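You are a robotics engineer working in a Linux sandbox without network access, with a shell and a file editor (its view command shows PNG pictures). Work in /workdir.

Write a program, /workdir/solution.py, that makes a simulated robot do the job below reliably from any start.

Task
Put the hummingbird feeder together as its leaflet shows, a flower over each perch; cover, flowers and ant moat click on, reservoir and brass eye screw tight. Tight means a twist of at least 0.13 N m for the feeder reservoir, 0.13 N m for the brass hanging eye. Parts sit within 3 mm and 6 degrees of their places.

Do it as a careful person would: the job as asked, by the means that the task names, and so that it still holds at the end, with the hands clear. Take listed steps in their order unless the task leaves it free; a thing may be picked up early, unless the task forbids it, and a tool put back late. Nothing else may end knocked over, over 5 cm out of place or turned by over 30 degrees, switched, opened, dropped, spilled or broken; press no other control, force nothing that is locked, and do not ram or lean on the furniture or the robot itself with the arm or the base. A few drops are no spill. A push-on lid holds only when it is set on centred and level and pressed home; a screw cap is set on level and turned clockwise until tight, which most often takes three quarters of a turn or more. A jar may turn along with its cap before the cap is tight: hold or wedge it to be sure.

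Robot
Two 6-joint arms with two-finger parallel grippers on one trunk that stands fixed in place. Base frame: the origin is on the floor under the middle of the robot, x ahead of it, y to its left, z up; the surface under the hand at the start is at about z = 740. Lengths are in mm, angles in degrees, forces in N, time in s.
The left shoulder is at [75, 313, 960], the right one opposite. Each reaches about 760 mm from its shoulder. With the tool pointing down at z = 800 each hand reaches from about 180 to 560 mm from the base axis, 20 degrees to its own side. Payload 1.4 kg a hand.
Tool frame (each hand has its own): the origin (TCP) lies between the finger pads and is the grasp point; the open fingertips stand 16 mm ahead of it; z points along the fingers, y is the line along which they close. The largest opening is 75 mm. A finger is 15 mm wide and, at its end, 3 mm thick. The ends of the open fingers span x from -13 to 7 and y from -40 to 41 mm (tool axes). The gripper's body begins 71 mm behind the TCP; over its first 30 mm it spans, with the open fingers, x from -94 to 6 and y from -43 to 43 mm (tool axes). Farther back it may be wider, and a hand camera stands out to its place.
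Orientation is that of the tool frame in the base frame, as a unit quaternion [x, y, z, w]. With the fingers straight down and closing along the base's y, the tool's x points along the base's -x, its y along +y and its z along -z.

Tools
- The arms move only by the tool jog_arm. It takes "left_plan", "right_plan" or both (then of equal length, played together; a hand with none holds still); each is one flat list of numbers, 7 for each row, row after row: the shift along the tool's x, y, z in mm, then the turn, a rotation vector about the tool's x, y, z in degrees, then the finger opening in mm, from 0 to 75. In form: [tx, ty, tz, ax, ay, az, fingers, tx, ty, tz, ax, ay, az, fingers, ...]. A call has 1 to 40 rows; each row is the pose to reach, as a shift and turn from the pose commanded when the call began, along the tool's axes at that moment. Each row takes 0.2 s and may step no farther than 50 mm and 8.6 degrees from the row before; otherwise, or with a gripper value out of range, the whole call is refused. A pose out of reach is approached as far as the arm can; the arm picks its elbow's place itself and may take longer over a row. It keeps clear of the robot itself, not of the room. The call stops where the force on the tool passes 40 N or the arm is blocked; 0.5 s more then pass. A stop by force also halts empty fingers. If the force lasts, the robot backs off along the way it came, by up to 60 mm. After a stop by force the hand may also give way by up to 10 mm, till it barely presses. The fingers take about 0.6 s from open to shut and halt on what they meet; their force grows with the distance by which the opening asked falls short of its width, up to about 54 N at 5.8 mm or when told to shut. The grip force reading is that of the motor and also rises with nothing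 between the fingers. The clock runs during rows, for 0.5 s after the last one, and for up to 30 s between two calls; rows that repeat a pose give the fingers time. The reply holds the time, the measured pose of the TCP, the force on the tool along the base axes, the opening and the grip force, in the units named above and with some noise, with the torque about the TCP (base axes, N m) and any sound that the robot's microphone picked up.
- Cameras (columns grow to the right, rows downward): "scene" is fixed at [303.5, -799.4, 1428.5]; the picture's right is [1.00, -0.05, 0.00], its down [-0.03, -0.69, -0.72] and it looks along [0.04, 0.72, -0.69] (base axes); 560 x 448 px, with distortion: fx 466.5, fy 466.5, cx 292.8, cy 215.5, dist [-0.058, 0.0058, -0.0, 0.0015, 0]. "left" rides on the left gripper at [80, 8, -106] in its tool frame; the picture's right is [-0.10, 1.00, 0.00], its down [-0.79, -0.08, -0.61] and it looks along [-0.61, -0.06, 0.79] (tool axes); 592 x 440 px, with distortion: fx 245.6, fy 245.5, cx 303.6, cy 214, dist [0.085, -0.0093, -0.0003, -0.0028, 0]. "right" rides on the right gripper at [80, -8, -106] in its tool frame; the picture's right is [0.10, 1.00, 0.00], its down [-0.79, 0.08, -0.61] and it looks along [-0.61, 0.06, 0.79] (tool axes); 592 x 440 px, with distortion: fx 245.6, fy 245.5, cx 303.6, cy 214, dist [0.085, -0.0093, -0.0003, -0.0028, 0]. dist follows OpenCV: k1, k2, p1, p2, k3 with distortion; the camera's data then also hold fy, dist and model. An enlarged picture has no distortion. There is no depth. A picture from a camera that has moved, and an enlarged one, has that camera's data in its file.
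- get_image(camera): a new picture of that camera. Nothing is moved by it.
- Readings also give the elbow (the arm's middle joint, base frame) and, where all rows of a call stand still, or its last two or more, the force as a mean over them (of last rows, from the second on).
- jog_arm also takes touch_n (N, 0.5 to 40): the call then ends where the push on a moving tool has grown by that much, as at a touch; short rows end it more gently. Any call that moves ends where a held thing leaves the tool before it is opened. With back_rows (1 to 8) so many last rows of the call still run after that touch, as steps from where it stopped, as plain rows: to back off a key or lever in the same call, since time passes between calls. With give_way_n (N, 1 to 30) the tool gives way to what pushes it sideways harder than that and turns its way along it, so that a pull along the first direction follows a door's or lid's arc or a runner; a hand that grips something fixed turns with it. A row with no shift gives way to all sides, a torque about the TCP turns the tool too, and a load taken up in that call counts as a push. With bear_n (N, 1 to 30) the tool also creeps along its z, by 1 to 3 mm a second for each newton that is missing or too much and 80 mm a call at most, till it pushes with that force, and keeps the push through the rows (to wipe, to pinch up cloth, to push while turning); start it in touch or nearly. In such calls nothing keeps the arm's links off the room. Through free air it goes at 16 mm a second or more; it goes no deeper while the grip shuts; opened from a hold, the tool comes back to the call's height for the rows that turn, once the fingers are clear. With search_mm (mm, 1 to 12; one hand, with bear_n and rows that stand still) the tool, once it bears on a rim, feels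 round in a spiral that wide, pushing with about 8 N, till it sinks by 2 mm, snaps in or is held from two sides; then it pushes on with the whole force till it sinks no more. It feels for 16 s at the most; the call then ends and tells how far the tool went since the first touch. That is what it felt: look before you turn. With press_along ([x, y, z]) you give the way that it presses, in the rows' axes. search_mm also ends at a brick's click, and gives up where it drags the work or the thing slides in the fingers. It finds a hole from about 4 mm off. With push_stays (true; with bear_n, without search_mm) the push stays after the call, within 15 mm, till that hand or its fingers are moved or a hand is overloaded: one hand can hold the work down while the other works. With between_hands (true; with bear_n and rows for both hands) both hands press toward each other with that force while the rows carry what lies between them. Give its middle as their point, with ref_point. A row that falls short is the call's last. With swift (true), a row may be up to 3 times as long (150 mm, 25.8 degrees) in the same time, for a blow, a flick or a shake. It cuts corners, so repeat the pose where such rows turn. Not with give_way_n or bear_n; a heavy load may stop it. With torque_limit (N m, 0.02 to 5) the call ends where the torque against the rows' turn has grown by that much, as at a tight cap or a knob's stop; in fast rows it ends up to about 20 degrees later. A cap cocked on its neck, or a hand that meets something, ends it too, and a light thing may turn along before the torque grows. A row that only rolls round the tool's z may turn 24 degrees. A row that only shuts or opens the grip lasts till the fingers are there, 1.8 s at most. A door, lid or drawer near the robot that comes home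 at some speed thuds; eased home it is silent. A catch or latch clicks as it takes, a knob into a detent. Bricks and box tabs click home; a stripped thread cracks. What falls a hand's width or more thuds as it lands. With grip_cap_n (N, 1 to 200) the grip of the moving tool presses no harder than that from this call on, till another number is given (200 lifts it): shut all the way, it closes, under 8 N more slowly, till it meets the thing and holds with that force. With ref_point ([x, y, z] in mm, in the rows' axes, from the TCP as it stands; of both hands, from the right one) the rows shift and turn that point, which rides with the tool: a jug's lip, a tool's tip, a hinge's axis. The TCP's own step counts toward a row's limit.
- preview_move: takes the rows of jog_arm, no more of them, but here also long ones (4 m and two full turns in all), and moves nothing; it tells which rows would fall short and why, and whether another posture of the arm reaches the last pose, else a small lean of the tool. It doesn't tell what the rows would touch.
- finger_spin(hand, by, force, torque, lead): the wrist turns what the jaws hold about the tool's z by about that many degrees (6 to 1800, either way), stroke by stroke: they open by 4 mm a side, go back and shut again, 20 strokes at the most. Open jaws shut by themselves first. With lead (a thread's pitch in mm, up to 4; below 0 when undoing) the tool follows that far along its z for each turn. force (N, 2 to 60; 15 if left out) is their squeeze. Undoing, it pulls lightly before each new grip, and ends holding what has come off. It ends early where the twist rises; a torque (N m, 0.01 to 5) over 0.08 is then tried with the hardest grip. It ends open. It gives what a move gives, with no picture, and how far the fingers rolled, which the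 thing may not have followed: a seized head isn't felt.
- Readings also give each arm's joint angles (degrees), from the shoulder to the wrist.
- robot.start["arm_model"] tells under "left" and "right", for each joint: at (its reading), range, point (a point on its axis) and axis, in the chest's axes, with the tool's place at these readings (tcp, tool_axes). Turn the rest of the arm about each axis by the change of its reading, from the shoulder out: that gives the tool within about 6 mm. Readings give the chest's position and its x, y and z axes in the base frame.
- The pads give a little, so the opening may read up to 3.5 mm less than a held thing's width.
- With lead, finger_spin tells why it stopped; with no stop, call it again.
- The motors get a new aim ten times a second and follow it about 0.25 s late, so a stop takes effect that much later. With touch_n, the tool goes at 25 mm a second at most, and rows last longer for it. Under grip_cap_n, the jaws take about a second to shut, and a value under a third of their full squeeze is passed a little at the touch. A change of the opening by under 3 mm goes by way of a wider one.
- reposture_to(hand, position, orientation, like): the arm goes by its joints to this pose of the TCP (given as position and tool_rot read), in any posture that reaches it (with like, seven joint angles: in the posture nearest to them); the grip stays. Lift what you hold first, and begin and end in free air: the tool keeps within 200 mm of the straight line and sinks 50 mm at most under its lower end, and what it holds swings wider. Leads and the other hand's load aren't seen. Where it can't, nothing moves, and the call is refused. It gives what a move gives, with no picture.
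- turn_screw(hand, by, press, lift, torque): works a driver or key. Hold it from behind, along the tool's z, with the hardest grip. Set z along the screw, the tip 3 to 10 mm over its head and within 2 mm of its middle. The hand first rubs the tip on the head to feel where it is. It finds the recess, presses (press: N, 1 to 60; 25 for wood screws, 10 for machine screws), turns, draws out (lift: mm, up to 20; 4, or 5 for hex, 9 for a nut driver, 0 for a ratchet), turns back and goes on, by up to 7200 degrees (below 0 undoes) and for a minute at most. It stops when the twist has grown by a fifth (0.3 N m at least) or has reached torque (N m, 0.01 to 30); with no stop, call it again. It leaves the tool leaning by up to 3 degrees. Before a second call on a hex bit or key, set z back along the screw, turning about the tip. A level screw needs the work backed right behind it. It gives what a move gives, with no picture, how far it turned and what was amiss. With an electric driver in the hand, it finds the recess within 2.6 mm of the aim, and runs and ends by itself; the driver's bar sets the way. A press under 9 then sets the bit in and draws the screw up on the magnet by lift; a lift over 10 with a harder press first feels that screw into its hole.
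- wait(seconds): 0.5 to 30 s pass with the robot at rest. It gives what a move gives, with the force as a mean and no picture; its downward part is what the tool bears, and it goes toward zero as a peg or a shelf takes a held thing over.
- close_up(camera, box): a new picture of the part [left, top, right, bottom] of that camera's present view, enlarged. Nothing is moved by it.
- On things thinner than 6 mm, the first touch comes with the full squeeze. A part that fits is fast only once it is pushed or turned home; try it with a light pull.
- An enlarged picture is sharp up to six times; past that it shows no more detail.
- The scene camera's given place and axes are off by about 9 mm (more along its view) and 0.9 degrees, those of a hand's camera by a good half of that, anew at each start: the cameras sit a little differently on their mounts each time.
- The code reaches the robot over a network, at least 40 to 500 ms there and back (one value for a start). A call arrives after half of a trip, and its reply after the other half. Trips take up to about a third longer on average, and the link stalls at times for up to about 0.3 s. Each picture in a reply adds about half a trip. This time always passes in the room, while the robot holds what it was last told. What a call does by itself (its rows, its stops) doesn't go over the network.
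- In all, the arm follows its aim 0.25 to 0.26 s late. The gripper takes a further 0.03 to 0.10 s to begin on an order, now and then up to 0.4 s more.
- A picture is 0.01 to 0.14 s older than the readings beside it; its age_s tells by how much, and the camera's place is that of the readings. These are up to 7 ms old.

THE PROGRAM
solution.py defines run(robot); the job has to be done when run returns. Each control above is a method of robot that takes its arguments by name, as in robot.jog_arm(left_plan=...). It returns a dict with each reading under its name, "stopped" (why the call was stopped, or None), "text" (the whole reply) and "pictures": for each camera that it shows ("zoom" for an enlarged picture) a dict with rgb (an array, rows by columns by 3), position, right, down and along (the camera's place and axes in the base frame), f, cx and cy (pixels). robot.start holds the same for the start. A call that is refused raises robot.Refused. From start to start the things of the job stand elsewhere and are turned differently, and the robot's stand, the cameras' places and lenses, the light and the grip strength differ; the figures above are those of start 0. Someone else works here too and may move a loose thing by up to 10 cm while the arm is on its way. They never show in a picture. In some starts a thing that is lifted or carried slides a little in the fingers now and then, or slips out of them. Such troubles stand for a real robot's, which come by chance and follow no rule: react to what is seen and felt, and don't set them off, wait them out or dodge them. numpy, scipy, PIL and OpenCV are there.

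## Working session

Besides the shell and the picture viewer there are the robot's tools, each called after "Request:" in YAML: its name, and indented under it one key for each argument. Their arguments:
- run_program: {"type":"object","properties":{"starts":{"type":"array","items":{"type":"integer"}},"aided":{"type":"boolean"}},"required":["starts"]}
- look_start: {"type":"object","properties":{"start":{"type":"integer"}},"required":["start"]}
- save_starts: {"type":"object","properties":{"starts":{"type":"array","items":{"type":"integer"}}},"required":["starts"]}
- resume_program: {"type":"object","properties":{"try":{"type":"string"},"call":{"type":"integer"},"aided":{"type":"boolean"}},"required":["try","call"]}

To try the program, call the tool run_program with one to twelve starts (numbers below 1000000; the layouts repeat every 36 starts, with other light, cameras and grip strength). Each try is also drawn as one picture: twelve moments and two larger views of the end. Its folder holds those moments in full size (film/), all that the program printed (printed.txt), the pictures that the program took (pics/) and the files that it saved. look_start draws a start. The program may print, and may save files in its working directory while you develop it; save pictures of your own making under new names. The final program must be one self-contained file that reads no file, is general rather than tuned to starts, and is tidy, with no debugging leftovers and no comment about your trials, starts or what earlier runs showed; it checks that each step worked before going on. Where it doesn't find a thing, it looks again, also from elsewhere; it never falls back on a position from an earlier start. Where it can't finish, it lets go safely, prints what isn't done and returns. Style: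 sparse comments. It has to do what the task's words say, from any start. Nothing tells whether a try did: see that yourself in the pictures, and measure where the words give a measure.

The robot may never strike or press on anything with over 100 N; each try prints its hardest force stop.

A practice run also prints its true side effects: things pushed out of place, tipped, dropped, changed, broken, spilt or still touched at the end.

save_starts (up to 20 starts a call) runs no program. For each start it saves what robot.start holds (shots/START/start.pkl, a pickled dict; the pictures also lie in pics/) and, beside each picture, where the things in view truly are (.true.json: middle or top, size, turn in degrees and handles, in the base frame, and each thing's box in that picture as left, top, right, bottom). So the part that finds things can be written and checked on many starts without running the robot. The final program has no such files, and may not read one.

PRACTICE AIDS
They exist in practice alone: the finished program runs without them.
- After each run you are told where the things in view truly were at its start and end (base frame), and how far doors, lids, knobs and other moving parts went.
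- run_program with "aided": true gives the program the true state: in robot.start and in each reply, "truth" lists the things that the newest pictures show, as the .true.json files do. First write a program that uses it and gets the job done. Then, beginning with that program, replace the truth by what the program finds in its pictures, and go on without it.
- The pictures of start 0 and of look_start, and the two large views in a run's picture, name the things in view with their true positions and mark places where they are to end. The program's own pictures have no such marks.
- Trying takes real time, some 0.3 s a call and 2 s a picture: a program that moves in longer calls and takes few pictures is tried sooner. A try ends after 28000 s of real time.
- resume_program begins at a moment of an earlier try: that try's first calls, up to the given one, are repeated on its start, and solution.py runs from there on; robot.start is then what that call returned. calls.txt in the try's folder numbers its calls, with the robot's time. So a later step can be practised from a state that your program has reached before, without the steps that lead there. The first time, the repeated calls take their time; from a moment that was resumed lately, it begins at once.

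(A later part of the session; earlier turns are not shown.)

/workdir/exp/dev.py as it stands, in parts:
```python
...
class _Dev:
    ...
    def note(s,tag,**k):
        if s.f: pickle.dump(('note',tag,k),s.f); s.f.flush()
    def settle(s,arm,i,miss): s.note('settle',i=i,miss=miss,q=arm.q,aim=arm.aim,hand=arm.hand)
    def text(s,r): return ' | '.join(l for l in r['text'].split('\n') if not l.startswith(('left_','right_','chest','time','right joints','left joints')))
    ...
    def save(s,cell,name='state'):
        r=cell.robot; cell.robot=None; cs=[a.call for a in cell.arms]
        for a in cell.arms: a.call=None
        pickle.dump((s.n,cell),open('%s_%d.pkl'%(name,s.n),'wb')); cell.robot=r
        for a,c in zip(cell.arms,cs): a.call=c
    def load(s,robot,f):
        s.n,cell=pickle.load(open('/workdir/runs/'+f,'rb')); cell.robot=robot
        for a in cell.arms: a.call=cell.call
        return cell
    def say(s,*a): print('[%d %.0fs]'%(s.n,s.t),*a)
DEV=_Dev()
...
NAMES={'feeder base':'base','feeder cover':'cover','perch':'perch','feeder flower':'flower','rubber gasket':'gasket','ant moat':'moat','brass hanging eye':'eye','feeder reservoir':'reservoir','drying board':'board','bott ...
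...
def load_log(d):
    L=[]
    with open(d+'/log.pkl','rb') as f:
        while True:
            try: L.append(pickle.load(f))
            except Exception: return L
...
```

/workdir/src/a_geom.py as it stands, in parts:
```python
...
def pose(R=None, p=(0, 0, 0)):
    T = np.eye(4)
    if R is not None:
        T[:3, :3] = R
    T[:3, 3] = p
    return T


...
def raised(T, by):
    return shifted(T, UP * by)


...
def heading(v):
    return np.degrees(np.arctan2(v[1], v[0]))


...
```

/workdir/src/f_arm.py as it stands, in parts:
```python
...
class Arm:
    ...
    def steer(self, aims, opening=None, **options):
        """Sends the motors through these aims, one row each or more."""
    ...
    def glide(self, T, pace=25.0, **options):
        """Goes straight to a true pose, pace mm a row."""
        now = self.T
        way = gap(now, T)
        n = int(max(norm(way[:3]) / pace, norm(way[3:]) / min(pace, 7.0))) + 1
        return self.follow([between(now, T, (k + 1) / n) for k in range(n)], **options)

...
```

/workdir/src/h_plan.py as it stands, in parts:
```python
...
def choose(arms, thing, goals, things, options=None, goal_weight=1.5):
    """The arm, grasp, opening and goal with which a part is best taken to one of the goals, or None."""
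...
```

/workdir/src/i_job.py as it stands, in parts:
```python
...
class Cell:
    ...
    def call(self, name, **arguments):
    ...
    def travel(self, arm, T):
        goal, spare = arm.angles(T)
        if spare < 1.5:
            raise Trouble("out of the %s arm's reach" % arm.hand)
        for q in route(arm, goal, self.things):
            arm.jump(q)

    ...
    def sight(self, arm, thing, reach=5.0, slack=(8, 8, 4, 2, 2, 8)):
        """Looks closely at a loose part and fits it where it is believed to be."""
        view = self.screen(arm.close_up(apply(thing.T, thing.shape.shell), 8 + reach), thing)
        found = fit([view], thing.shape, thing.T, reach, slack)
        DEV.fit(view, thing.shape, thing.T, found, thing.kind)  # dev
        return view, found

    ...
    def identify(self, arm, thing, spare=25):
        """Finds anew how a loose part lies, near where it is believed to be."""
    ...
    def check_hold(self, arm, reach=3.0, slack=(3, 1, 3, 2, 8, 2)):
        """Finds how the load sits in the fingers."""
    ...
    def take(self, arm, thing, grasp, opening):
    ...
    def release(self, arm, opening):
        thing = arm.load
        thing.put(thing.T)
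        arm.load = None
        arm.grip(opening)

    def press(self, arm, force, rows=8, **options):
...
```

```bash
cd /workdir; cat src/f_arm.py src/g_world.py
```

```text
# ---------------------------------------------------------------- the arms

# Per joint, in degrees: how far it trails its command, its least step, its play and its sag per N m.
FRICTION = np.array([0.35, 1.35, 0.95, 1.1, 1.0, 0.8])
LEAST_STEP = np.array([0.1, 0.2, 0.2, 0.06, 0.06, 0.15])
PLAY = np.array([0.16, 0.065, 0.01, 0.03, 0.13, 0.08])
SAG = np.array([0, 0.025, 0, 0.55, 0.5, 0])
# Spread of what differs from start to start: joint offsets, camera mount, shoulder mount.
ERROR_SPREAD = np.array([0.5, 0.6, 0.6, 2.4, 1.0, 2.4, 0.5, 0.5, 0.7, 0.2, 0.2, 0.2, 10, 6, 3, 0.45, 0.4, 0.1])


class Trouble(Exception):
    """A step did not work out."""


def read_pose(reply, hand):
    return pose(Rotation.from_quat(reply[hand + "_tool_rot"]).as_matrix(), reply[hand + "_position"])


def between(A, B, share):
    return nudged(A, gap(A, B) * share)


class Arm:
    """One arm. q is what its motors read, aim what they were told, T where its tool truly is."""

    def __init__(self, call, hand, start):
        self.call, self.hand = call, hand
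        self.side = MIRROR[hand][1]
        self.shoulder = SHOULDER * MIRROR[hand][:3]
        self.errors, self.play = np.zeros(18), np.zeros(6)
        self.q = self.aim = np.array(start[hand + "_joint angles"])[JOINTS]
        self.lens = View(start["pictures"][hand])
        self.given_mount = self.mount = inv(read_pose(start, hand)) @ self.lens.T
        self.balance = np.ones(3)
        self.opening, self.load, self.lost = 75.0, None, True
        self.read(start)

    def read(self, reply):
        q = np.array(reply[self.hand + "_joint angles"])[JOINTS]
        T, axes, places = forward(self.hand, q)
        weight = 1 / np.array([0.12, 0.12, 0.12, 0.05, 0.05, 0.05])
        slope = leverage(axes, places, T[:3, 3]) * weight[:, None]
        miss = gap(T, read_pose(reply, self.hand)) * weight
        self.moved_to(q + np.linalg.solve(slope.T @ slope + np.eye(6) / 0.04 ** 2, slope.T @ miss))
        self.width = reply[self.hand + "_width"]
        self.force = np.array(reply[self.hand + "_wrist_force"])
        self.torque = np.array(reply[self.hand + "_ft_torque"])

    def moved_to(self, q):
        self.play = np.clip(self.play + q - self.q, -PLAY, PLAY)
        self.q = q

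    @property
    def stand(self):
        return nudged(pose(p=self.shoulder), self.errors[12:]) @ pose(p=-self.shoulder)

    @property
    def bent(self):
        return self.q + SAG * gravity(self.hand, self.q) - self.play

    @property
    def T(self):
        return self.stand @ forward(self.hand, self.bent + self.errors[:6])[0]

    @property
    def eye(self):
        return nudged(self.mount, self.errors[6:12])

    def camera(self, bent):
        return self.stand @ forward(self.hand, bent + self.errors[:6])[0] @ self.eye

    def angles(self, T):
        """Motor angles for true poses, and their distance from the limits."""
        q, spare = inverse(self.hand, inv(self.stand) @ T)
        q = q - self.errors[:6] - SAG * gravity(self.hand, q)
        return q, np.minimum(spare + 2, np.minimum(q - LIMITS[:, 0], LIMITS[:, 1] - q).min(-1))

    def jump(self, q):
        """Goes by the joints through free air; this also makes the aim known again."""
        aim = q + FRICTION * np.clip((q - self.q) / 2, -1, 1)
        T = forward(self.hand, aim)[0]
        self.call("reposture_to", hand=self.hand, position=T[:3, 3].tolist(), like=np.insert(aim, 2, 0).tolist(),
                  orientation=Rotation.from_matrix(T[:3, :3]).as_quat().tolist())
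        self.aim, self.lost = aim, False
        if np.abs(self.q - q).max() > 12:
            raise Trouble("the %s arm did not get there" % self.hand)

    def steer(self, aims, opening=None, **options):
        """Sends the motors through these aims, one row each or more."""
        self.opening = self.opening if opening is None else float(np.clip(opening, 0, 75))
        rows = [self.aim]
        for aim in aims:
            step = gap(*forward(self.hand, np.array([rows[-1], aim]))[0])
            rows += list(np.linspace(rows[-1], aim, int(max(norm(step[:3]) / 44, norm(step[3:]) / 8.2)) + 2)[1:])
        rows = rows[1:]
        while rows:
            batch, rows = rows[:20], rows[20:]
            steps = inv(forward(self.hand, self.aim)[0]) @ forward(self.hand, np.array(batch))[0]
            plan = [float(x) for D in steps for x in (*D[:3, 3], *rotvec(D[:3, :3]), self.opening)]
            reply = self.call("jog_arm", **{self.hand + "_plan": plan}, **options)
            self.aim = batch[-1]
            if reply["stopped"] or "bear_n" in options:
                self.aim, self.lost = self.q.copy(), True
                break
        return reply

    def follow(self, poses, opening=None, rest=0, **options):
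        """Follows true poses, leading each joint by its friction."""
        path, spare = self.angles(np.array(poses))
        if spare.min() < 1.5:
            raise Trouble("out of the %s arm's reach" % self.hand)
        lead, aims = self.aim - self.q, []
        for step, q in zip(np.diff(np.vstack([self.q - self.play, path]), axis=0), path):
            lead = np.clip(lead + 12 * step, -FRICTION - PLAY, FRICTION + PLAY)
            aims.append(q + lead)
        return self.steer(aims + aims[-1:] * rest, opening, **options)

    def glide(self, T, pace=25.0, **options):
        """Goes straight to a true pose, pace mm a row."""
        now = self.T
        way = gap(now, T)
        n = int(max(norm(way[:3]) / pace, norm(way[3:]) / min(pace, 7.0))) + 1
        return self.follow([between(now, T, (k + 1) / n) for k in range(n)], **options)

    def settle(self, T, near=1.0, tip=(0, 0, 0), tries=5, rise=0.5):
        """Works a point of the tool to within near of its goal; small errors are left to the wrist."""
        weight, before = np.array([1, 1, rise, 0.6, 0.6, 0.6]), self.q + 1
        for attempt in range(tries + 1):
            _, axes, places = forward(self.hand, self.bent + self.errors[:6])
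            now = self.T @ pose(p=tip)
            miss = gap(now, T @ pose(p=tip)) * weight
            DEV.settle(self, attempt, miss / weight)  # dev
            if (norm(miss[:3]) < near and norm(miss[3:]) < near + 0.5) or attempt == tries:
                return norm(miss[:3])
            slope = leverage(axes, places, apply(inv(self.stand), now[:3, 3])) * weight[:, None]
            choices = []
            for free in itertools.product((0.0, 1.0), repeat=6):
                step = np.linalg.solve((slope * free).T @ (slope * free) + 0.02 * np.eye(6), (slope * free).T @ miss)
                doubt = norm(slope * LEAST_STEP * free) ** 2
                choices.append((norm(miss - slope @ step) ** 2 + doubt, step))
            step = min(choices, key=lambda choice: choice[0])[1]
            sense, lag = np.sign(step), self.aim - self.q
            step = step + sense * PLAY - self.play * np.abs(sense)
            stuck = np.abs(self.q - before) < 0.3
            lead = sense * np.clip(lag * sense, FRICTION + 0.7 * LEAST_STEP, np.where(stuck, 2.5, 1.25) * FRICTION)
            before = self.q
            aim = self.q + np.where(sense == 0, 0.5 * lag, lead + step)
            self.steer([aim, aim])

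    def grip(self, opening, **options):
        return self.steer([self.aim], opening, **options)

    def picture(self, box=None):
        """A picture of the hand's camera, or of a box in it, with the hand noted as hiding things."""
        if box is None:
            view = View(self.call("get_image", camera=self.hand)["pictures"][self.hand], self.balance)
        else:
            view = View(self.call("close_up", camera=self.hand, box=box)["pictures"]["zoom"], self.balance)
        self.moved_to(inverse(self.hand, view.T @ inv(self.given_mount))[0])
        view.T = self.T @ self.eye
        view.hide(fingers(max(self.width, 0)), self.T, 0.8)
        view.hide(PALM, self.T, 2.0)
        view.arm, view.bent = self, self.bent
        view.call = DEV.n  # dev
        return view

    def close_up(self, points, spare=6.0):
        """An enlarged picture that takes in these points and spare mm around them."""
        self.lens.T = self.T @ self.eye
        pixels = self.lens.project(points)
        spare = spare * self.lens.f / norm(np.mean(points, 0) - self.lens.T[:3, 3])
        low = np.clip(pixels.min(0) - spare, 0, self.lens.size)
        high = np.clip(pixels.max(0) + spare, 0, self.lens.size)
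        size = np.minimum(max((high - low).max(), 130), self.lens.size)
        low = np.clip((low + high - size) / 2, 0, self.lens.size - size)
        return self.picture([int(x) for x in (*low, *(low + size))])


# ---------------------------------------------------------------- what is where

class Thing:
    """A part or an obstacle. Once fitted, it has a parent and a place on it."""

    def __init__(self, kind, T):
        self.kind, self.pose = kind, T
        self.parent = self.hand = self.stay = None

    @property
    def T(self):
        carrier = self.hand or self.parent
        return self.pose if carrier is None else carrier.T @ self.pose

    @property
    def shape(self):
        return SHAPES[self.kind]

    @property
    def middle(self):
        return apply(self.T, self.shape.middle)

    def put(self, T, parent=None, hand=None):
        carrier = hand or parent
        self.parent, self.hand = parent, hand
        self.pose = T if carrier is None else inv(carrier.T) @ T

    def distance(self, points):
        local = apply(inv(self.T), points)
        return np.min([solid.distance(local) for solid in SOLIDS[self.kind]], 0)


class Stay:
    """A part standing level at one place, with the sightings of it there."""

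    def __init__(self, T):
        self.T, self.sightings = T, []

    def add(self, view, found):
        info = np.linalg.inv(np.linalg.inv(found.info + 1e-6 * np.eye(6)) + np.diag([0.4] * 3 + [0.2] * 3) ** 2)
        self.sightings.append((view.arm, view.bent, inv(view.T) @ found.T, info))


def calibrate(arms, stays, rounds=3):
    """Finds the arms' errors that make all sightings agree with each other and with the table."""
    size = 18 * len(arms)
    for _ in range(rounds):
        H = np.diag(np.tile(ERROR_SPREAD, len(arms)) ** -2.0)
        g = -H @ np.concatenate([arm.errors for arm in arms])
        eliminated = []
        for stay in stays:
            own = np.diag([1e-6, 1e-6, 6, 100, 100, 1e-4])
            pull = own @ np.r_[0, 0, TABLE - stay.T[2, 3], gap(stay.T, levelled(stay.T))[3:]]
            cross = np.zeros((6, size))
            for arm, bent, seen, info in stay.sightings:
                tool, axes, places = forward(arm.hand, bent + arm.errors[:6])
                stand = arm.stand
                camera = stand @ tool @ arm.eye
                miss, at, R = gap(stay.T, camera @ seen), stay.T[:3, 3], tool[:3, :3]
                slope, k = np.zeros((6, size)), 18 * arms.index(arm)
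                slope[:, k:k + 18] = np.hstack([leverage(axes, apply(stand, places), at), np.vstack([R, 0 * R]),
                                                leverage(R.T, camera[:3, 3], at), np.eye(6)[:, :3],
                                                leverage(np.eye(3), arm.shoulder, at)])
                W = info / np.sqrt(1 + miss @ info @ miss / 12)
                H += slope.T @ W @ slope
                g -= slope.T @ W @ miss
                own, pull, cross = own + W, pull + W @ miss, cross + W @ slope
            free, tied = np.linalg.solve(own, pull), np.linalg.solve(own, cross)
            H -= cross.T @ tied
            g += cross.T @ free
            eliminated.append((free, tied))
        step = np.linalg.solve(H, g)
        for k, arm in enumerate(arms):
            arm.errors = arm.errors + step[18 * k:18 * k + 18]
        for stay, (free, tied) in zip(stays, eliminated):
            stay.T = nudged(stay.T, free + tied @ step)


def colour_balance(view):
    """Gains that give the table its usual colour."""
    grid = np.array(list(itertools.product(range(330, 620, 10), range(-450, 450, 10), [TABLE])), float)
    pixels = view.project(grid[apply(inv(view.T), grid)[:, 2] > 20])
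    rgb = view.sample(pixels[view.inside(pixels)][None])[0]
    rgb = rgb[rgb[:, 1] >= np.percentile(rgb[:, 1], 60)]
    return TABLE_COLOUR / np.median(rgb / rgb[:, 1:2], 0)


def find_mount(arm):
    """Finds where the camera sits by the outline of the fingers at three openings."""
    views, shapes = [], []
    for opening in (40, 0, 75):
        arm.grip(opening)
        view = arm.picture([150, 130, 450, 355])
        view.T, view.screens = arm.given_mount, []
        views.append(view)
        shapes.append(fingers(max(arm.width, 0), 4))
    best = max((fit(views, shapes, pose(p=(x, y, 0)), 8, (8, 8, 8, 0.3, 0.3, 0.3), 9)
                for x in (-5, 5) for y in (-5, 5)), key=lambda found: found.score)
    DEV.say("mount", arm.hand, gap(np.eye(4), best.T), round(best.score, 2))  # dev
    arm.mount = inv(best.T) @ arm.given_mount
    return best.score


# How each part may lie: its tilt, and for a part in a hole of the drying board the height of its origin.
RESTS = {
    "base": [np.eye(3)],
    "cover": [np.eye(3)],
    "perch": [rot_y(23), rot_y(-8) @ rot_x(180), rot_y(-90), 14.0]
             + [rot_x(side * tilt) @ rot_z(-side * 13) for side in (-1, 1) for tilt in (77, 90)],
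    "flower": [np.eye(3), rot_x(180), rot_y(58), rot_y(58) @ rot_z(30), 6.5],
    "gasket": [np.eye(3)],
    "reservoir": [np.eye(3), rot_y(90)],
    "moat": [np.eye(3), rot_y(62), rot_y(80), rot_y(162)],
    "eye": [np.eye(3), rot_x(104), rot_x(-104)],
}


@functools.lru_cache(None)
def resting_poses(kind):
    """Poses in which a part may lie, with its middle over the origin."""
    shape, poses = SHAPES[kind], []
    for rest in RESTS[kind]:
        R, z = (np.eye(3), rest) if np.isscalar(rest) else (rest, -(shape.shell @ rest[2]).min())
        period = SYMMETRY[kind] if abs(R[2, 2]) > 0.999 else 360
        for yaw in np.arange(0, max(period, 1), 15 if kind in ("perch", "base", "cover") else 20):
            turned = rot_z(yaw) @ R
            poses.append(pose(turned, np.r_[-(turned @ shape.middle)[:2], TABLE + z]))
    return np.array(poses)


@functools.lru_cache(None)
def surface_points(kind, n=5000):
    """Points spread evenly over a part's surface."""
    A, B, C = SHAPES[kind].V[SHAPES[kind].F].transpose(1, 0, 2)
    area = np.cumsum(norm(np.cross(B - A, C - A), axis=1))
    k = np.searchsorted(area, (np.arange(n) + 0.5) / n * area[-1])
    u, v = np.sqrt(np.arange(n) * 0.754878 % 1)[:, None], (np.arange(n) * 0.569840 % 1)[:, None]
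    return (A[k] * (1 - u) + B[k] * u * (1 - v) + C[k] * u * v).astype(np.float32)


def match_blob(view, blob, kind, cells=40):
    """Resting poses of a part, by how well their silhouettes cover a blob, as (overlap, pose)."""
    shape, poses, camera = SHAPES[kind], resting_poses(kind), view.T[:3, 3]
    pixels = np.argwhere(blob)[:, ::-1]
    ray = unit(view.rays(pixels[::len(pixels) // 200 + 1]).mean(0))
    middles = poses[:, :3, :3] @ shape.middle + poses[:, :3, 3]
    if ray[2] > -0.15:
        return []
    far = (np.median(middles[:, 2]) - camera[2]) / ray[2]
    R, cell = swing(UP, ray), 2.5 * shape.radius / cells
    grid = (np.stack(np.mgrid[:cells, :cells], -1) - (cells - 1) / 2) * cell
    at = view.project(camera + far * ray + grid.reshape(-1, 2) @ R.T[:2]).astype(np.float32).reshape(cells, cells, 2)
    seen = cv2.remap(blob.astype(np.float32), at[..., 0], at[..., 1], cv2.INTER_LINEAR) > 0.5
    beyond = max(len(pixels) * (far * (ray @ view.T[:3, 2]) ** 1.5 / view.f / cell) ** 2 - 1.2 * seen.sum(), 0)
    points, matches = surface_points(kind) - np.float32(shape.middle), []
    for T, middle in zip(poses, middles):
        P = points @ np.float32(T[:3, :3].T @ R)
        flat, shift = P[:, :2] * (0.975 * far / cell / (far + P[:, 2:])), np.zeros(2)
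        for _ in range(2):
            drawn = np.zeros((cells, cells), bool)
            drawn[tuple(np.clip(flat + np.float32(shift + cells / 2), 0, cells - 1).astype(int).T)] = True
            shift = shift - grid[drawn].mean(0) / cell
        through = far * ray + R[:, :2] @ shift * cell
        at_level = camera + through * (middle[2] - camera[2]) / through[2]
        matches.append(((drawn & seen).sum() / ((drawn | seen).sum() + beyond), shifted(T, at_level - middle)))
    return sorted(matches, key=lambda match: -match[0])


def blobs(view, colour, least=12):
    """Masks of the patches of one colour."""
    mask = (likeness(view.rgb, colour) > 0.5).astype(np.uint8)
    count, labels, stats, _ = cv2.connectedComponentsWithStats(mask)
    return [labels == k for k in range(1, count) if stats[k, cv2.CC_STAT_AREA] >= least]
```

```bash
cd /workdir; cat src/h_plan.py src/i_job.py exp/dev.py exp/devmod.py
```

```text
# ---------------------------------------------------------------- planning

def hand_balls(width):
    """Balls (x, y, z, radius) that fill the hand, in the tool's frame."""
    balls = []
    for z in (15.5, 12, 6, 0, -7, -14, -23, -32, -42, -52):
        back = np.interp(-z, (-16, -13, 14, 38, 62), (-6.4, -9.5, -32, -58, -100))
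        thick = np.interp(-z, (-16, 14, 38, 62), (1.7, 6.5, 17, 27))
        spare = np.interp(-z, (-6, 14, 52), (0.3, 1.5, 4))
        xs = np.linspace(back, 4.5 if z > 14 else 7, int((7 - back) / (6 + spare * 2)) + 2)
        balls += [(x, side * (width / 2 + y), z, spare) for x in xs for y in (2 * spare, thick) for side in (-1, 1)]
    reach = max(32, width / 2 + 16)
    balls += [(x, y, -78, 19) for x in range(-5, -95, -21) for y in np.linspace(-reach, reach, 5)]
    balls += [(-44, 0, z, 38) for z in range(-115, -200, -27)] + [(-105, 0, -180, 52)]
    balls += [(x, 0, -122, 10) for x in range(0, 70, 16)] + [(89, 0, -119, 25)]
    return np.array(balls)


def clearance(points, radii, things):
    """How far the balls keep from the table and from things."""
    least = (points[..., 2] - radii).min() - TABLE
    for thing in things:
        if thing.kind == "leaflet" or norm(points - thing.T[:3, 3], axis=-1).min() < 200:
            least = min(least, (thing.distance(points) - radii).min())
    return least


def body(arm, q, width, grasp=None):
    """Balls in the base frame for hand, forearm and load, at motor angles q[n, 6]."""
    T, _, places = forward(arm.hand, q + arm.errors[:6])
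    T, places = arm.stand @ T, apply(arm.stand, places)
    balls = hand_balls(width)
    if grasp is not None:
        kind, in_hand = grasp
        shell = SHAPES[kind].shell
        balls = np.vstack([balls, np.pad(apply(in_hand, shell[::len(shell) // 60 + 1]), ((0, 0), (0, 1)))])
    shares = np.array([0, 0.35, 0.7, 1])[:, None]
    forearm = places[:, 2:3] * shares + places[:, 3:4] * (1 - shares)
    points = np.concatenate([balls[:, :3] @ T[:, :3, :3].transpose(0, 2, 1) + T[:, None, :3, 3], forearm], 1)
    return points, np.r_[balls[:, 3], [52] * 4]


class Grasp:
    """The tool's pose in a part's frame, and the part's width there."""

    def __init__(self, frame, lean, pad, width, cost):
        self.T = frame @ pose(DOWN @ rot_y(lean)) @ pose(p=(-pad[0], 0, -pad[1]))
        self.lean, self.width, self.cost = lean, width, cost


def grasps(kind):
    """All ways to hold a kind of part: where the pads touch it, how deep, and how the tool leans to it."""
    around, ends = range(0, 360, 15), (0, 180)
    holds = {
        "base": [(pose(rot_z(a)) @ pose(rot_z(b), (0, 57.4, 21)), 3.2, (6,)) for a in around for b in ends]
                + [(T @ pose(rot_z(b), (71, 0, 10)), 21, (10, 13)) for T in QUARTERS for b in ends],
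        "cover": [(pose(rot_z(a), (0, 0, 25)), 42, (7, 11)) for a in around],
        "perch": [(pose(rot_z(a), (x, 0, 7)), 14, (9, 11.5, 14)) for a in ends for x in (0, 3)],
        "flower": [(pose(rot_z(a), (0, 0, 20)), 27, (8, 11)) for a in around],
        "gasket": [(pose(rot_z(a), (0, 0, 4)), 29, (13.5, 14.5)) for a in around],
        "reservoir": [(pose(rot_z(a), (0, 0, 95)), 56, (0,)) for a in around],
        "moat": [(pose(rot_z(a), (0, 0, 32)), 53, (2, 8)) for a in around],
        "eye": [(pose(rot_z(a), (0, 0, 26)), 4.7, (5, 9)) for a in ends],
    }[kind]
    leans = range(-80, 81, 10) if kind in ("perch", "flower", "reservoir", "eye") else range(-50, 31, 10)
    return [Grasp(frame, lean, (np.interp(lean, (-30, 0, 30), (1.5, -1, -3)), depth), width, 0.7 * k)
            for frame, width, depths in holds for lean in leans for k, depth in enumerate(depths)]


def strain(arm, T):
    """What it costs an arm to work at poses T; infinite where it can't."""
    q, spare = arm.angles(T)
    lean = np.degrees(np.arccos(np.clip(-T[..., 2, 2], -1, 1)))
    across = np.clip(-arm.side * T[..., 1, 3] - 60, 0, None)
    return np.where((spare > 4) & (lean < 75), (lean / 22) ** 2 + 3 * np.exp((4 - spare) / 7) + across / 40, np.inf)


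def lifted(T, by):
    T = T.copy()
    T[..., 2, 3] += by
    return T


def backed(T, by):
    return T @ pose(p=(0, 0, -by))


def room(arm, poses, width, things):
    return clearance(*body(arm, arm.angles(np.array(poses))[0], width), things)


def choose(arms, thing, goals, things, options=None, goal_weight=1.5):
    """The arm, grasp, opening and goal with which a part is best taken to one of the goals, or None."""
    options = options or grasps(thing.kind)
    G, goals = np.array([grasp.T for grasp in options]), np.array(goals)
    others = [other for other in things if other is not thing]
    ranked = []
    for arm in arms:
        at = thing.T @ G
        cost = np.max([strain(arm, T) for T in (at, backed(at, 55), lifted(at, 45))], 0) + [g.cost for g in options]
        ok = np.flatnonzero(np.isfinite(cost))
        there = goals[None] @ G[ok, None]
        total = cost[ok, None] + goal_weight * np.maximum(strain(arm, there), strain(arm, lifted(there, 60)))
        ranked += [(total[i, j], arm, ok[i], j) for i, j in zip(*np.nonzero(np.isfinite(total)))]
    ranked.sort(key=lambda entry: entry[0])
    takes, best, checks = {}, (np.inf, None), 0
    for cost, arm, i, j in ranked:
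        if cost >= best[0] or checks > 500:
            break
        grasp = options[i]
        if (arm, i) not in takes:
            takes[arm, i] = take_room(arm, thing, grasp, others)
            checks += 1
        spare, opening = takes[arm, i]
        if spare < 0.8 or cost + tightness(spare) >= best[0]:
            continue
        there = goals[j] @ grasp.T
        left = room(arm, [there, lifted(there, 14), backed(there, 25)], grasp.width + 6, others)
        checks += 1
        total = cost + tightness(spare) + tightness(left)
        if left > 0.8 and total < best[0]:
            best = total, (arm, grasp, opening, goals[j])
    DEV.say("choose", thing.kind, len(ranked), checks, "%.1f" % best[0], best[1] and (best[1][0].hand, best[1][1].lean, best[1][2]))  # dev
    return best[1]


def tightness(spare):
    return 3 * np.exp(-spare / 2)


def take_room(arm, thing, grasp, others):
    """The room that the hand has to take a part, and the opening for it."""
    at = thing.T @ grasp.T
    way = [at, backed(at, 15), backed(at, 35), backed(at, 55)]
    best = (-np.inf, 0)
    for extra in (22, 14, 9):
        opening = min(grasp.width + extra, 75)
        spare = min(room(arm, way, opening, others + [thing]), extra / 3)
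        best = max(best, (spare, opening))
        if spare > 2:
            break
    return best


def route(arm, goal, things):
    """Joint angles to pass on the way to a goal so that nothing is touched, or None."""
    def tucked(q):
        return np.array([q[0], 5, 85, np.clip(q[1:4].sum() - 90, 40, 82), 90, q[5]])

    load = arm.load and (arm.load.kind, arm.load.pose)
    things = [thing for thing in things if thing is not arm.load]

    def least(q):
        return clearance(*body(arm, q, arm.opening, load), things)

    need = min(22, least(np.array([arm.q, goal])) - 3)
    for stops in ([], [tucked(arm.q)], [tucked(goal)], [tucked(arm.q), tucked(goal)]):
        legs = zip([arm.q] + stops, stops + [goal])
        if all(least(np.linspace(a, b, int(np.abs(b - a)[:4].max() / 2.5 + np.abs(b - a).max() / 10) + 2)) > need
               for a, b in legs):
            break
    return stops + [goal]


# ---------------------------------------------------------------- the job

class Cell:
    """The robot and what it knows of the things on the table."""

    def __init__(self, robot):
        self.robot = robot
        self.arms = [Arm(self.call, hand, robot.start) for hand in HANDS]
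        self.things, self.stays = [], []

    def call(self, name, **arguments):
        try:
            reply = getattr(self.robot, name)(**arguments)
        except self.robot.Refused as refusal:
            raise Trouble("%s was refused: %s" % (name, refusal))
        DEV.log(name, arguments, reply)  # dev
        if "left_position" in reply:
            for arm in self.arms:
                arm.read(reply)
        return reply

    def travel(self, arm, T):
        goal, spare = arm.angles(T)
        if spare < 1.5:
            raise Trouble("out of the %s arm's reach" % arm.hand)
        for q in route(arm, goal, self.things):
            arm.jump(q)

    def park(self, arm):
        self.travel(arm, pose(DOWN, (280, 480 * arm.side, 990)))

    def screen(self, view, *shown):
        """Notes all other parts nearby as hiding things in a view."""
        for thing in self.things:
            if thing not in shown and thing.kind in SHAPES and norm(thing.middle - shown[0].middle) < 170:
                view.hide(thing.shape, thing.T, 1.5)
        return view

    def sight(self, arm, thing, reach=5.0, slack=(8, 8, 4, 2, 2, 8)):
        """Looks closely at a loose part and fits it where it is believed to be."""
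        view = self.screen(arm.close_up(apply(thing.T, thing.shape.shell), 8 + reach), thing)
        found = fit([view], thing.shape, thing.T, reach, slack)
        DEV.fit(view, thing.shape, thing.T, found, thing.kind)  # dev
        return view, found

    def note(self, view, thing, found):
        """Takes a fit as a part's place and, if it stands level, learns the arm's errors from it."""
        seen = inv(view.T) @ found.T
        if found.score > 0.7 and thing.kind in ("base", "cover", "moat", "gasket") and found.T[2, 2] > 0.98:
            if thing.stay is None:
                thing.stay = Stay(found.T)
                self.stays.append(thing.stay)
            thing.stay.add(view, found)
            calibrate(self.arms, self.stays)
        thing.put(view.arm.camera(view.bent) @ seen)

    def identify(self, arm, thing, spare=25):
        """Finds anew how a loose part lies, near where it is believed to be."""
        view = self.screen(arm.close_up(apply(thing.T, thing.shape.shell), spare), thing)
        patches = blobs(view, thing.shape.colour, 150)
        matches = sorted((m for blob in patches for m in match_blob(view, blob, thing.kind)[:4]),
                         key=lambda m: norm(m[1][:2, 3] - thing.T[:2, 3]) / 300 - m[0])[:4]
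        fits = [fit([view], thing.shape, T, 4, (8, 8, 5, 4, 4, 8)) for overlap, T in matches]
        found = max(fits, key=lambda found: found.score, default=Fit(thing.T))
        DEV.say("identify", [round(m[0], 2) for m in matches], [round(f.score, 2) for f in fits])  # dev
        DEV.fit(view, thing.shape, thing.T, found, thing.kind)  # dev
        return view, found

    def check_hold(self, arm, reach=3.0, slack=(3, 1, 3, 2, 8, 2)):
        """Finds how the load sits in the fingers."""
        thing = arm.load
        view = arm.close_up(apply(thing.T, thing.shape.shell), 10)
        view.T = arm.eye
        found = fit([view], thing.shape, thing.pose, reach, slack)
        DEV.fit(view, thing.shape, thing.pose, found, "held " + thing.kind)  # dev
        if found.score > 0.45:
            thing.pose = found.T
        return found

    def take(self, arm, thing, grasp, opening):
        arm.opening = opening
        self.travel(arm, backed(thing.T @ grasp.T, 55))
        arm.steer([arm.aim] * 3, opening)
        view, found = self.sight(arm, thing)
        self.note(view, thing, found)
        at = thing.T @ grasp.T
        arm.glide(backed(at, 12), rest=1)
        arm.settle(backed(at, 12), 2.0, tries=2)
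        arm.glide(at, 8)
        arm.settle(at, 1.2, tries=3, rise=1.0)
        DEV.say("at grasp", gap(arm.T, at))  # dev
        arm.grip(0)
        DEV.say("gripped", arm.width)  # dev
        thing.put(thing.T, hand=arm)
        thing.stay, arm.load = None, thing
        arm.glide(raised(arm.T, 45), 15, rest=1)
        return self.check_hold(arm)

    def release(self, arm, opening):
        thing = arm.load
        thing.put(thing.T)
        arm.load = None
        arm.grip(opening)

    def press(self, arm, force, rows=8, **options):
        along = (-arm.T[2, :3]).tolist()
        before = arm.T
        reply = arm.steer([arm.aim] * rows, bear_n=force, press_along=along, **options)
        DEV.say("press", force, options, gap(before, arm.T), arm.force, DEV.text(reply))  # dev
        return reply


import os; os.environ['OPENBLAS_NUM_THREADS']='1'
import sys,pickle,time,glob,json
sys.path.insert(0,'/workdir/exp'); sys.path.insert(0,'/workdir')
PIXEL_ORIGIN=-0.5; EDGE_BIAS=0.25
class _Dev:
    n=0; t=0; f=None; truth={}
    def log(s,name,k,r):
        s.n+=1; s.t=r.get('time',s.t)
        if s.f is None: s.f=open('log.pkl','wb')
        q=dict(r); q['pictures']={c:{a:b for a,b in p.items() if a!='rgb'} for c,p in r.get('pictures',{}).items()}
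        pickle.dump((name,k,q),s.f); s.f.flush()
    def note(s,tag,**k):
        if s.f: pickle.dump(('note',tag,k),s.f); s.f.flush()
    def settle(s,arm,i,miss): s.note('settle',i=i,miss=miss,q=arm.q,aim=arm.aim,hand=arm.hand)
    def text(s,r): return ' | '.join(l for l in r['text'].split('\n') if not l.startswith(('left_','right_','chest','time','right joints','left joints')))
    def fit(s,view,shape,T0,found,tag,quiet=False):
        if not quiet: s.say('fit',tag,'score %.2f shown %.2f'%(found.score,found.shown),gap(T0,found.T))
        os.makedirs('dbg',exist_ok=True); cv2.imwrite('dbg/%03d_%s.jpg'%(view.call,tag.replace(' ','_')),draw(view,shape,found.T,txt='%d %s %.2f'%(view.call,tag,found.score)))
    def save(s,cell,name='state'):
        r=cell.robot; cell.robot=None; cs=[a.call for a in cell.arms]
        for a in cell.arms: a.call=None
        pickle.dump((s.n,cell),open('%s_%d.pkl'%(name,s.n),'wb')); cell.robot=r
        for a,c in zip(cell.arms,cs): a.call=c
    def load(s,robot,f):
        s.n,cell=pickle.load(open('/workdir/runs/'+f,'rb')); cell.robot=robot
        for a in cell.arms: a.call=cell.call
        return cell
    def say(s,*a): print('[%d %.0fs]'%(s.n,s.t),*a)
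DEV=_Dev()
for _f in sorted(glob.glob('/workdir/src/*.py')): exec(compile(open(_f).read(),_f,'exec'))
cv2.setNumThreads(1); np.set_printoptions(precision=2,suppress=True,linewidth=170)
def draw(view,shape,T,im=None,txt='',gain=1.25):
    if im is None: im=np.clip(view.rgb[:,:,::-1]*gain,0,255).astype(np.uint8).copy()
    o=Outline(view,shape,T,5)
    for u,ou in zip(view.project(apply(T,o.points)),o.outer): cv2.circle(im,(int(u[0]*8+.5),int(u[1]*8+.5)),11,(255,0,0) if ou else (255,255,0),-1,cv2.LINE_AA,3)
    if txt: cv2.putText(im,txt,(4,28),0,0.9,(255,255,255),2)
    return im
NAMES={'feeder base':'base','feeder cover':'cover','perch':'perch','feeder flower':'flower','rubber gasket':'gasket','ant moat':'moat','brass hanging eye':'eye','feeder reservoir':'reservoir','drying board':'board','bottle stand':'stand','feeder leaflet':'leaflet'}
def thing_of(t):
    k=NAMES[t['name']]; c=np.array(t['centre']); R=rot_z(t['yaw'])
    if k=='leaflet': R=rot_z(t['yaw']+90); return Thing(k,pose(R,np.r_[c[:2]-96*R[:2,0],TABLE]))
    if k not in SHAPES: return Thing(k,pose(R,np.r_[c[:2],TABLE]))
    if k=='perch': R=R@rot_y(23)
    return Thing(k,pose(R,c-R@SHAPES[k].middle))
def load_log(d):
    L=[]
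    with open(d+'/log.pkl','rb') as f:
        while True:
            try: L.append(pickle.load(f))
            except Exception: return L
def guarded(f):
    def run(robot):
        try: f(robot)
        except Exception as e:
            import traceback; DEV.say('CRASH',repr(e),' < '.join('%s:%d'%(x.name,x.lineno) for x in traceback.extract_tb(e.__traceback__)[::-1][:7]))
        DEV.say('cpu',time.process_time())
    return run
exec(open('/workdir/exp/dev.py').read())
```

View /workdir/runs/010_start16/film.png

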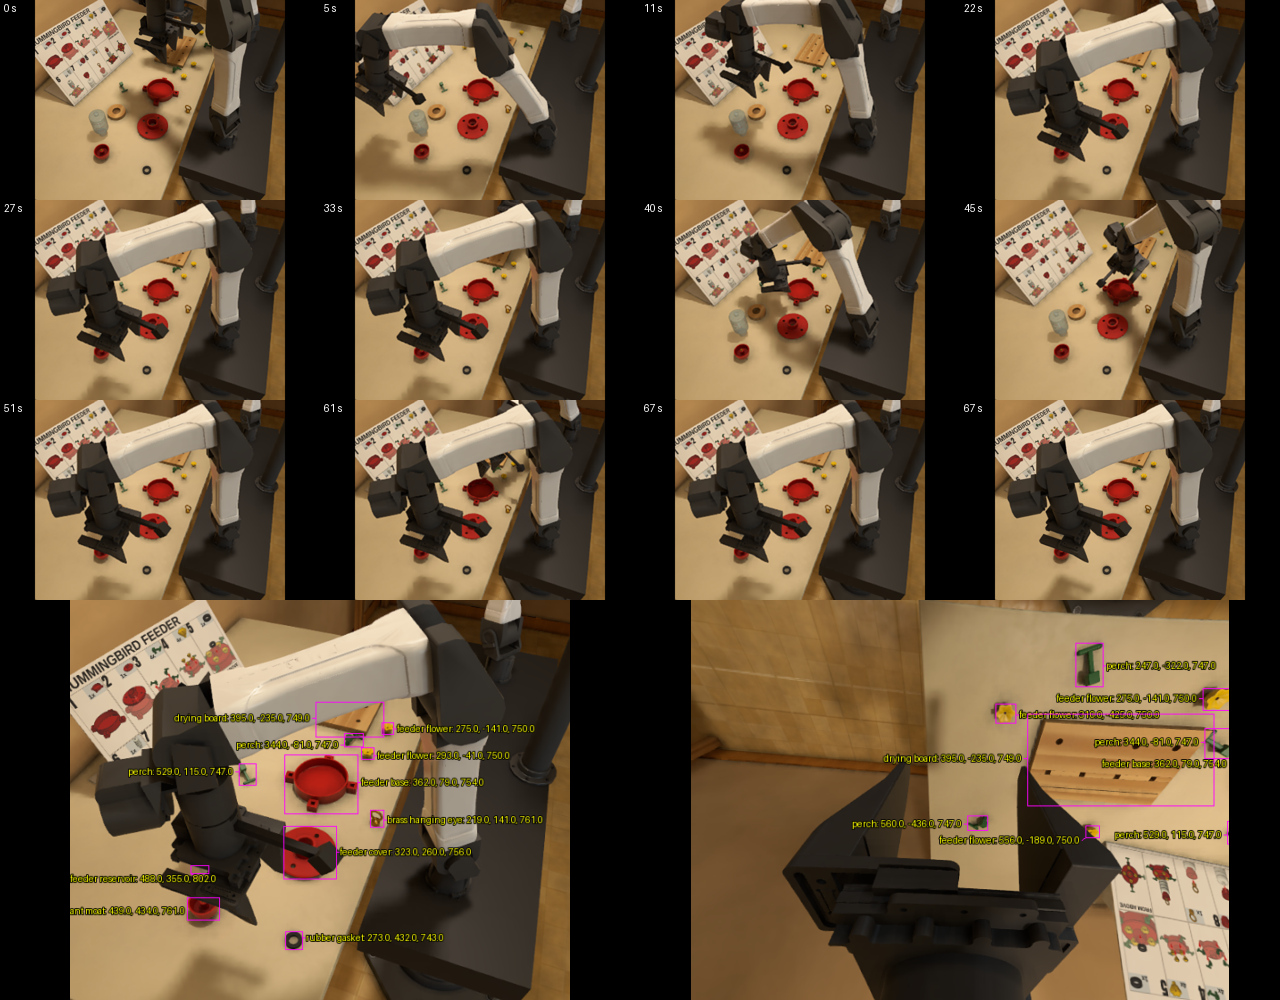

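```bash
cd /workdir; ls runs runs/010_start16; cat runs/010_start16/printed.txt; python3 - <<'E'
import sys; sys.path.insert(0,'/workdir/exp')
from devmod import *
import __main__
n,c=pickle.load(open('runs/010_start16/state_70.pkl','rb'))
for t in c.things: print(t.kind, t.T[:3,3], heading(t.T[:3,0]).round())
E
```

```text
runs:
002_start0
003_start0
004_start10
004_start2
004_start3
004_start7
005_start0
005_start13
005_start16
005_start2
005_start3
005_start4
005_start7
005_start9
006_start0
007_start10
007_start16
007_start18
007_start2
008_start16
008_start18
008_start2
009_start16
009_start18
010_start16
011_start36
011_start37
011_start39
011_start40
011_start41
011_start42
011_start43
011_start46
011_start48
011_start53
011_start54
011_start55

runs/010_start16:
calls.txt
dbg
film
film.png
log.pkl
pics
printed.txt
solution.py
state_44.pkl
state_70.pkl
[18 14s] mount left [ 3.16 -0.53  2.18  0.02 -0.2   0.48] 0.74
[39 30s] mount right [-0.2  -1.02 11.08 -0.34 -0.13 -0.1 ] 0.75
17
[47 38s] identify [np.float64(0.83), np.float64(0.8), np.float64(0.74), np.float64(0.74)] [np.float64(0.98), np.float64(0.75), np.float64(0.7), np.float64(0.65)]
[47 38s] fit base score 0.98 shown 0.86 [ -0.35   3.68  -1.42   0.04   0.86 -86.32]
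[50 42s] fit base score 0.96 shown 0.79 [ 0.92 -2.89 -2.44  0.56  0.84 -1.04]
[53 45s] fit base score 0.95 shown 0.89 [-3.02 -1.8   1.45 -0.41  0.35  0.22]
[56 49s] fit base score 0.85 shown 0.97 [-1.46 -0.41  0.2   0.02  0.57 -0.04]
[-0.   -0.04 -0.46 -0.64 -1.27 -3.29  0.38 -0.02  0.05  0.32  0.13  0.04  0.   -0.    0.05  0.53 -0.13  0.  ]
[60 54s] fit base score 0.97 shown 0.89 [ 5.1  -3.46 -1.33 -2.05 -0.61  4.76]
[63 58s] fit base score 0.97 shown 0.82 [0.59 3.36 1.49 0.05 0.25 0.37]
[66 61s] fit base score 0.90 shown 0.91 [-0.13  0.85  0.52  0.48  0.2  -0.01]
[69 65s] fit base score 0.94 shown 0.99 [-1.63 -0.54 -1.06 -0.17 -0.08 -0.03]
[-0.24  0.13 -0.3  -1.19 -0.62  4.59 -0.09  0.17  0.46 -0.16 -0.09 -0.02 -1.9  -3.47  0.6  -0.33 -0.44 -0.01]
[70 67s] cpu 7.895954687
base [367.73  79.93 739.82] 7.0
perch [540.63 105.91 752.02] 142.0
perch [ 260.78 -316.71  752.02] -159.0
perch [ 548.21 -427.12  752.02] -37.0
perch [349.77 -67.41 752.02] -113.0
gasket [273.  432.  740.2] 176.0
cover [323.  260.  739.5] 79.0
flower [ 556.  -189.   739.5] -103.0
flower [293.  -41.  739.5] -83.0
flower [ 275.  -141.   739.5] -54.0
flower [ 310.  -425.   739.5] -51.0
reservoir [488. 355. 740.] -74.0
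moat [439. 434. 740.] 172.0
eye [219.   141.   740.92] 171.0
board [ 395. -235.  740.] -90.0
stand [485. 250. 740.] -90.0
leaflet [633.46  75.67 740.  ] -10.0
```

```bash
cd /workdir; python3 - <<'E'
import sys; sys.path.insert(0,'/workdir/exp')
from devmod import *
L=load_log('runs/010_start16')
seen=set()
for n,k,r in L:
    if n!='note' and n not in seen:
        seen.add(n); print(n, list(r.keys()), list(r.get('pictures',{}).keys()), len(r.get('truth',[])))
        if n=='jog_arm': print(r['text'])
print([r for n,k,r in L if n=='close_up'][-1]['truth'])
E
cat > solution.py <<'E'
import sys; sys.path.insert(0,'/workdir/exp')
from devmod import *
def truth(c,arm,kind):
    r=c.call('get_image',camera=arm.hand)
    DEV.say('truth',[(t['centre'],t['yaw'],t.get('tilt')) for t in r['truth'] if NAMES[t['name']]==kind])
@guarded
def run(robot):
    c=DEV.load(robot,'010_start16/state_70.pkl'); L,R=c.arms
    base,cover=[[t for t in c.things if t.kind==k][0] for k in ('base','cover')]
    c.travel(L,pose(DOWN,cover.T[:3,3]+(-30,0,150))); L.steer([L.aim]*3)
    v,f=c.identify(L,cover); c.note(v,cover,f)
    goals=[base.T@SEATS['cover'][1][0]@Q for Q in QUARTERS]
    arm,grasp,opening,goal=choose([L],cover,goals,c.things)
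    seat=inv(base.T)@goal
    f=c.take(arm,cover,grasp,opening); DEV.say('hold',gap(inv(grasp.T),cover.pose))
    c.travel(arm,raised(goal,45)@inv(cover.pose)); arm.steer([arm.aim]*3)
    c.check_hold(arm)
    v,f=c.sight(arm,base); c.note(v,base,f); goal=base.T@seat
    tip=cover.pose[:3,3]
    arm.glide(raised(goal,14)@inv(cover.pose),rest=1); arm.settle(raised(goal,14)@inv(cover.pose),0.8,tip)
    v,f=c.sight(arm,base); c.note(v,base,f); goal=base.T@seat
    arm.settle(raised(goal,12)@inv(cover.pose),0.6,tip)
    DEV.say('above',gap(goal,cover.T)); DEV.save(c)
    r=arm.glide(raised(goal,2)@inv(cover.pose),3,rest=1)
    DEV.say('down',gap(goal,cover.T),arm.force,DEV.text(r))
    for F in (5,15,30):
        c.press(arm,F); DEV.say('   at',gap(goal,cover.T),arm.width); truth(c,arm,'cover')
    DEV.save(c)
    c.release(arm,60); DEV.say('released',gap(goal@inv(cover.pose),arm.T))
    arm.glide(raised(arm.T,60),15,rest=2)
    v,f=c.sight(arm,cover); c.note(v,cover,f); DEV.say('seat',gap(goal,cover.T))
    truth(c,arm,'cover'); DEV.save(c)
E
```

```text
reposture_to ['stopped', 'text', 'time', 'left_position', 'left_tool_rot', 'left_wrist_force', 'left_ft_torque', 'left_width', 'left_grip_force', 'left_joint angles', 'left_elbow', 'right_position', 'right_tool_rot', 'right_wrist_force', 'right_ft_torque', 'right_width', 'right_grip_force', 'right_joint angles', 'right_elbow', 'chest position', 'chest axes', 'truth', 'pictures'] [] 16
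jog_arm ['stopped', 'text', 'time', 'left_position', 'left_tool_rot', 'left_wrist_force', 'left_mean force', 'left_ft_torque', 'left_width', 'left_grip_force', 'left_joint angles', 'left_elbow', 'right_position', 'right_tool_rot', 'right_wrist_force', 'right_mean force', 'right_ft_torque', 'right_width', 'right_grip_force', 'right_joint angles', 'right_elbow', "left joints allow a turn about the tool's z of", 'chest position', 'chest axes', 'truth', 'pictures'] [] 16
time: 4.0
left_position: [258.5, 441.8, 980.6]
left_tool_rot: [-0.001, 1.0, 0.003, 0.0]
left_wrist_force: [2.2, 1.2, 1.2]
left_mean force: [1.89, 0.85, 0.82]
left_ft_torque: [-0.02, 0.03, 0.02]
left_width: 75.5
left_grip_force: 0.1
left_joint angles: [-30.2, 1.7, 0.0, 102.7, 75.4, 90.3, -30.0]
left_elbow: [87.6, 314.6, 1225.0]
right_position: [257.1, -440.8, 981.3]
right_tool_rot: [0.001, 1.0, -0.004, -0.002]
right_wrist_force: [1.2, -0.7, 0.8]
right_mean force: [1.8, -0.58, 0.81]
right_ft_torque: [-0.01, -0.01, -0.02]
right_width: 75.1
right_grip_force: 0.1
right_joint angles: [-30.0, 1.4, 0.0, 102.9, 75.6, 90.5, -29.9]
right_elbow: [85.1, -312.3, 1223.8]
left joints allow a turn about the tool's z of: [90.0, -160.0]
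chest position: [-0.1, -0.0, 960.1]
chest axes: [[1.0, 0.0, 0.0], [0.0, 1.0, 0.0], [0.0, 0.0, 1.0]]
get_image ['stopped', 'text', 'taken', 'truth', 'pictures'] ['left'] 16
close_up ['stopped', 'text', '2.01 times; it has an f, cx and cy of its own', 'truth', 'pictures'] ['zoom'] 16
[{'name': 'feeder base', 'centre': [362.0, 79.0, 754.0], 'size': [159.0, 159.0, 28.0], 'yaw': 97.0, 'tilt': 0, 'foot_top_z': [740.0, 768.0]}, {'name': 'perch', 'centre': [529.0, 115.0, 747.0], 'size': [45.0, 30.0, 26.0], 'yaw': 142.0, 'tilt': 23, 'foot_top_z': [726.0, 768.0]}, {'name': 'perch', 'centre': [247.0, -322.0, 747.0], 'size': [45.0, 30.0, 26.0], 'yaw': -159.0, 'tilt': 23, 'foot_top_z': [726.0, 768.0]}, {'name': 'perch', 'centre': [560.0, -436.0, 747.0], 'size': [45.0, 30.0, 26.0], 'yaw': -37.0, 'tilt': 23, 'foot_top_z': [726.0, 768.0]}, {'name': 'perch', 'centre': [344.0, -81.0, 747.0], 'size': [45.0, 30.0, 26.0], 'yaw': -113.0, 'tilt': 23, 'foot_top_z': [726.0, 768.0]}, {'name': 'rubber gasket', 'centre': [273.0, 432.0, 743.0], 'size': [29.0, 29.0, 6.0], 'yaw': 176.0, 'tilt': 0, 'foot_top_z': [740.0, 746.0]}, {'name': 'feeder cover', 'centre': [323.0, 260.0, 756.0], 'size': [119.0, 119.0, 33.0], 'yaw': 79.0, 'tilt': 0, 'foot_top_z': [740.0, 773.0]}, {'name': 'feeder flower', 'centre': [556.0, -189.0, 750.0], 'size': [26.0, 26.0, 21.0], 'yaw': -103.0, 'tilt': 0, 'foot_top_z': [740.0, 761.0]}, {'name': 'feeder flower', 'centre': [293.0, -41.0, 750.0], 'size': [26.0, 26.0, 21.0], 'yaw': -83.0, 'tilt': 0, 'foot_top_z': [740.0, 761.0]}, {'name': 'feeder flower', 'centre': [275.0, -141.0, 750.0], 'size': [26.0, 26.0, 21.0], 'yaw': -54.0, 'tilt': 0, 'foot_top_z': [740.0, 761.0]}, {'name': 'feeder flower', 'centre': [310.0, -425.0, 750.0], 'size': [26.0, 26.0, 21.0], 'yaw': -51.0, 'tilt': 0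, 'foot_top_z': [740.0, 761.0]}, {'name': 'feeder reservoir', 'centre': [488.0, 355.0, 802.0], 'size': [56.0, 56.0, 124.0], 'yaw': -74.0, 'tilt': 0, 'foot_top_z': [740.0, 864.0]}, {'name': 'ant moat', 'centre': [439.0, 434.0, 761.0], 'size': [53.0, 53.0, 42.0], 'yaw': 172.0, 'tilt': 0, 'foot_top_z': [740.0, 782.0]}, {'name': 'brass hanging eye', 'centre': [219.0, 141.0, 761.0], 'size': [31.0, 18.0, 41.0], 'yaw': 171.0, 'tilt': 0, 'foot_top_z': [740.0, 781.0]}, {'name': 'bottle stand', 'centre': [485.0, 250.0, 748.0], 'size': [72.0, 72.0, 17.0], 'yaw': -90.0, 'tilt': 0, 'foot_top_z': [740.0, 757.0]}, {'name': 'drying board', 'centre': [395.0, -235.0, 749.0], 'size': [250.0, 150.0, 19.0], 'yaw': -90.0, 'tilt': 0, 'foot_top_z': [740.0, 759.0]}]
```

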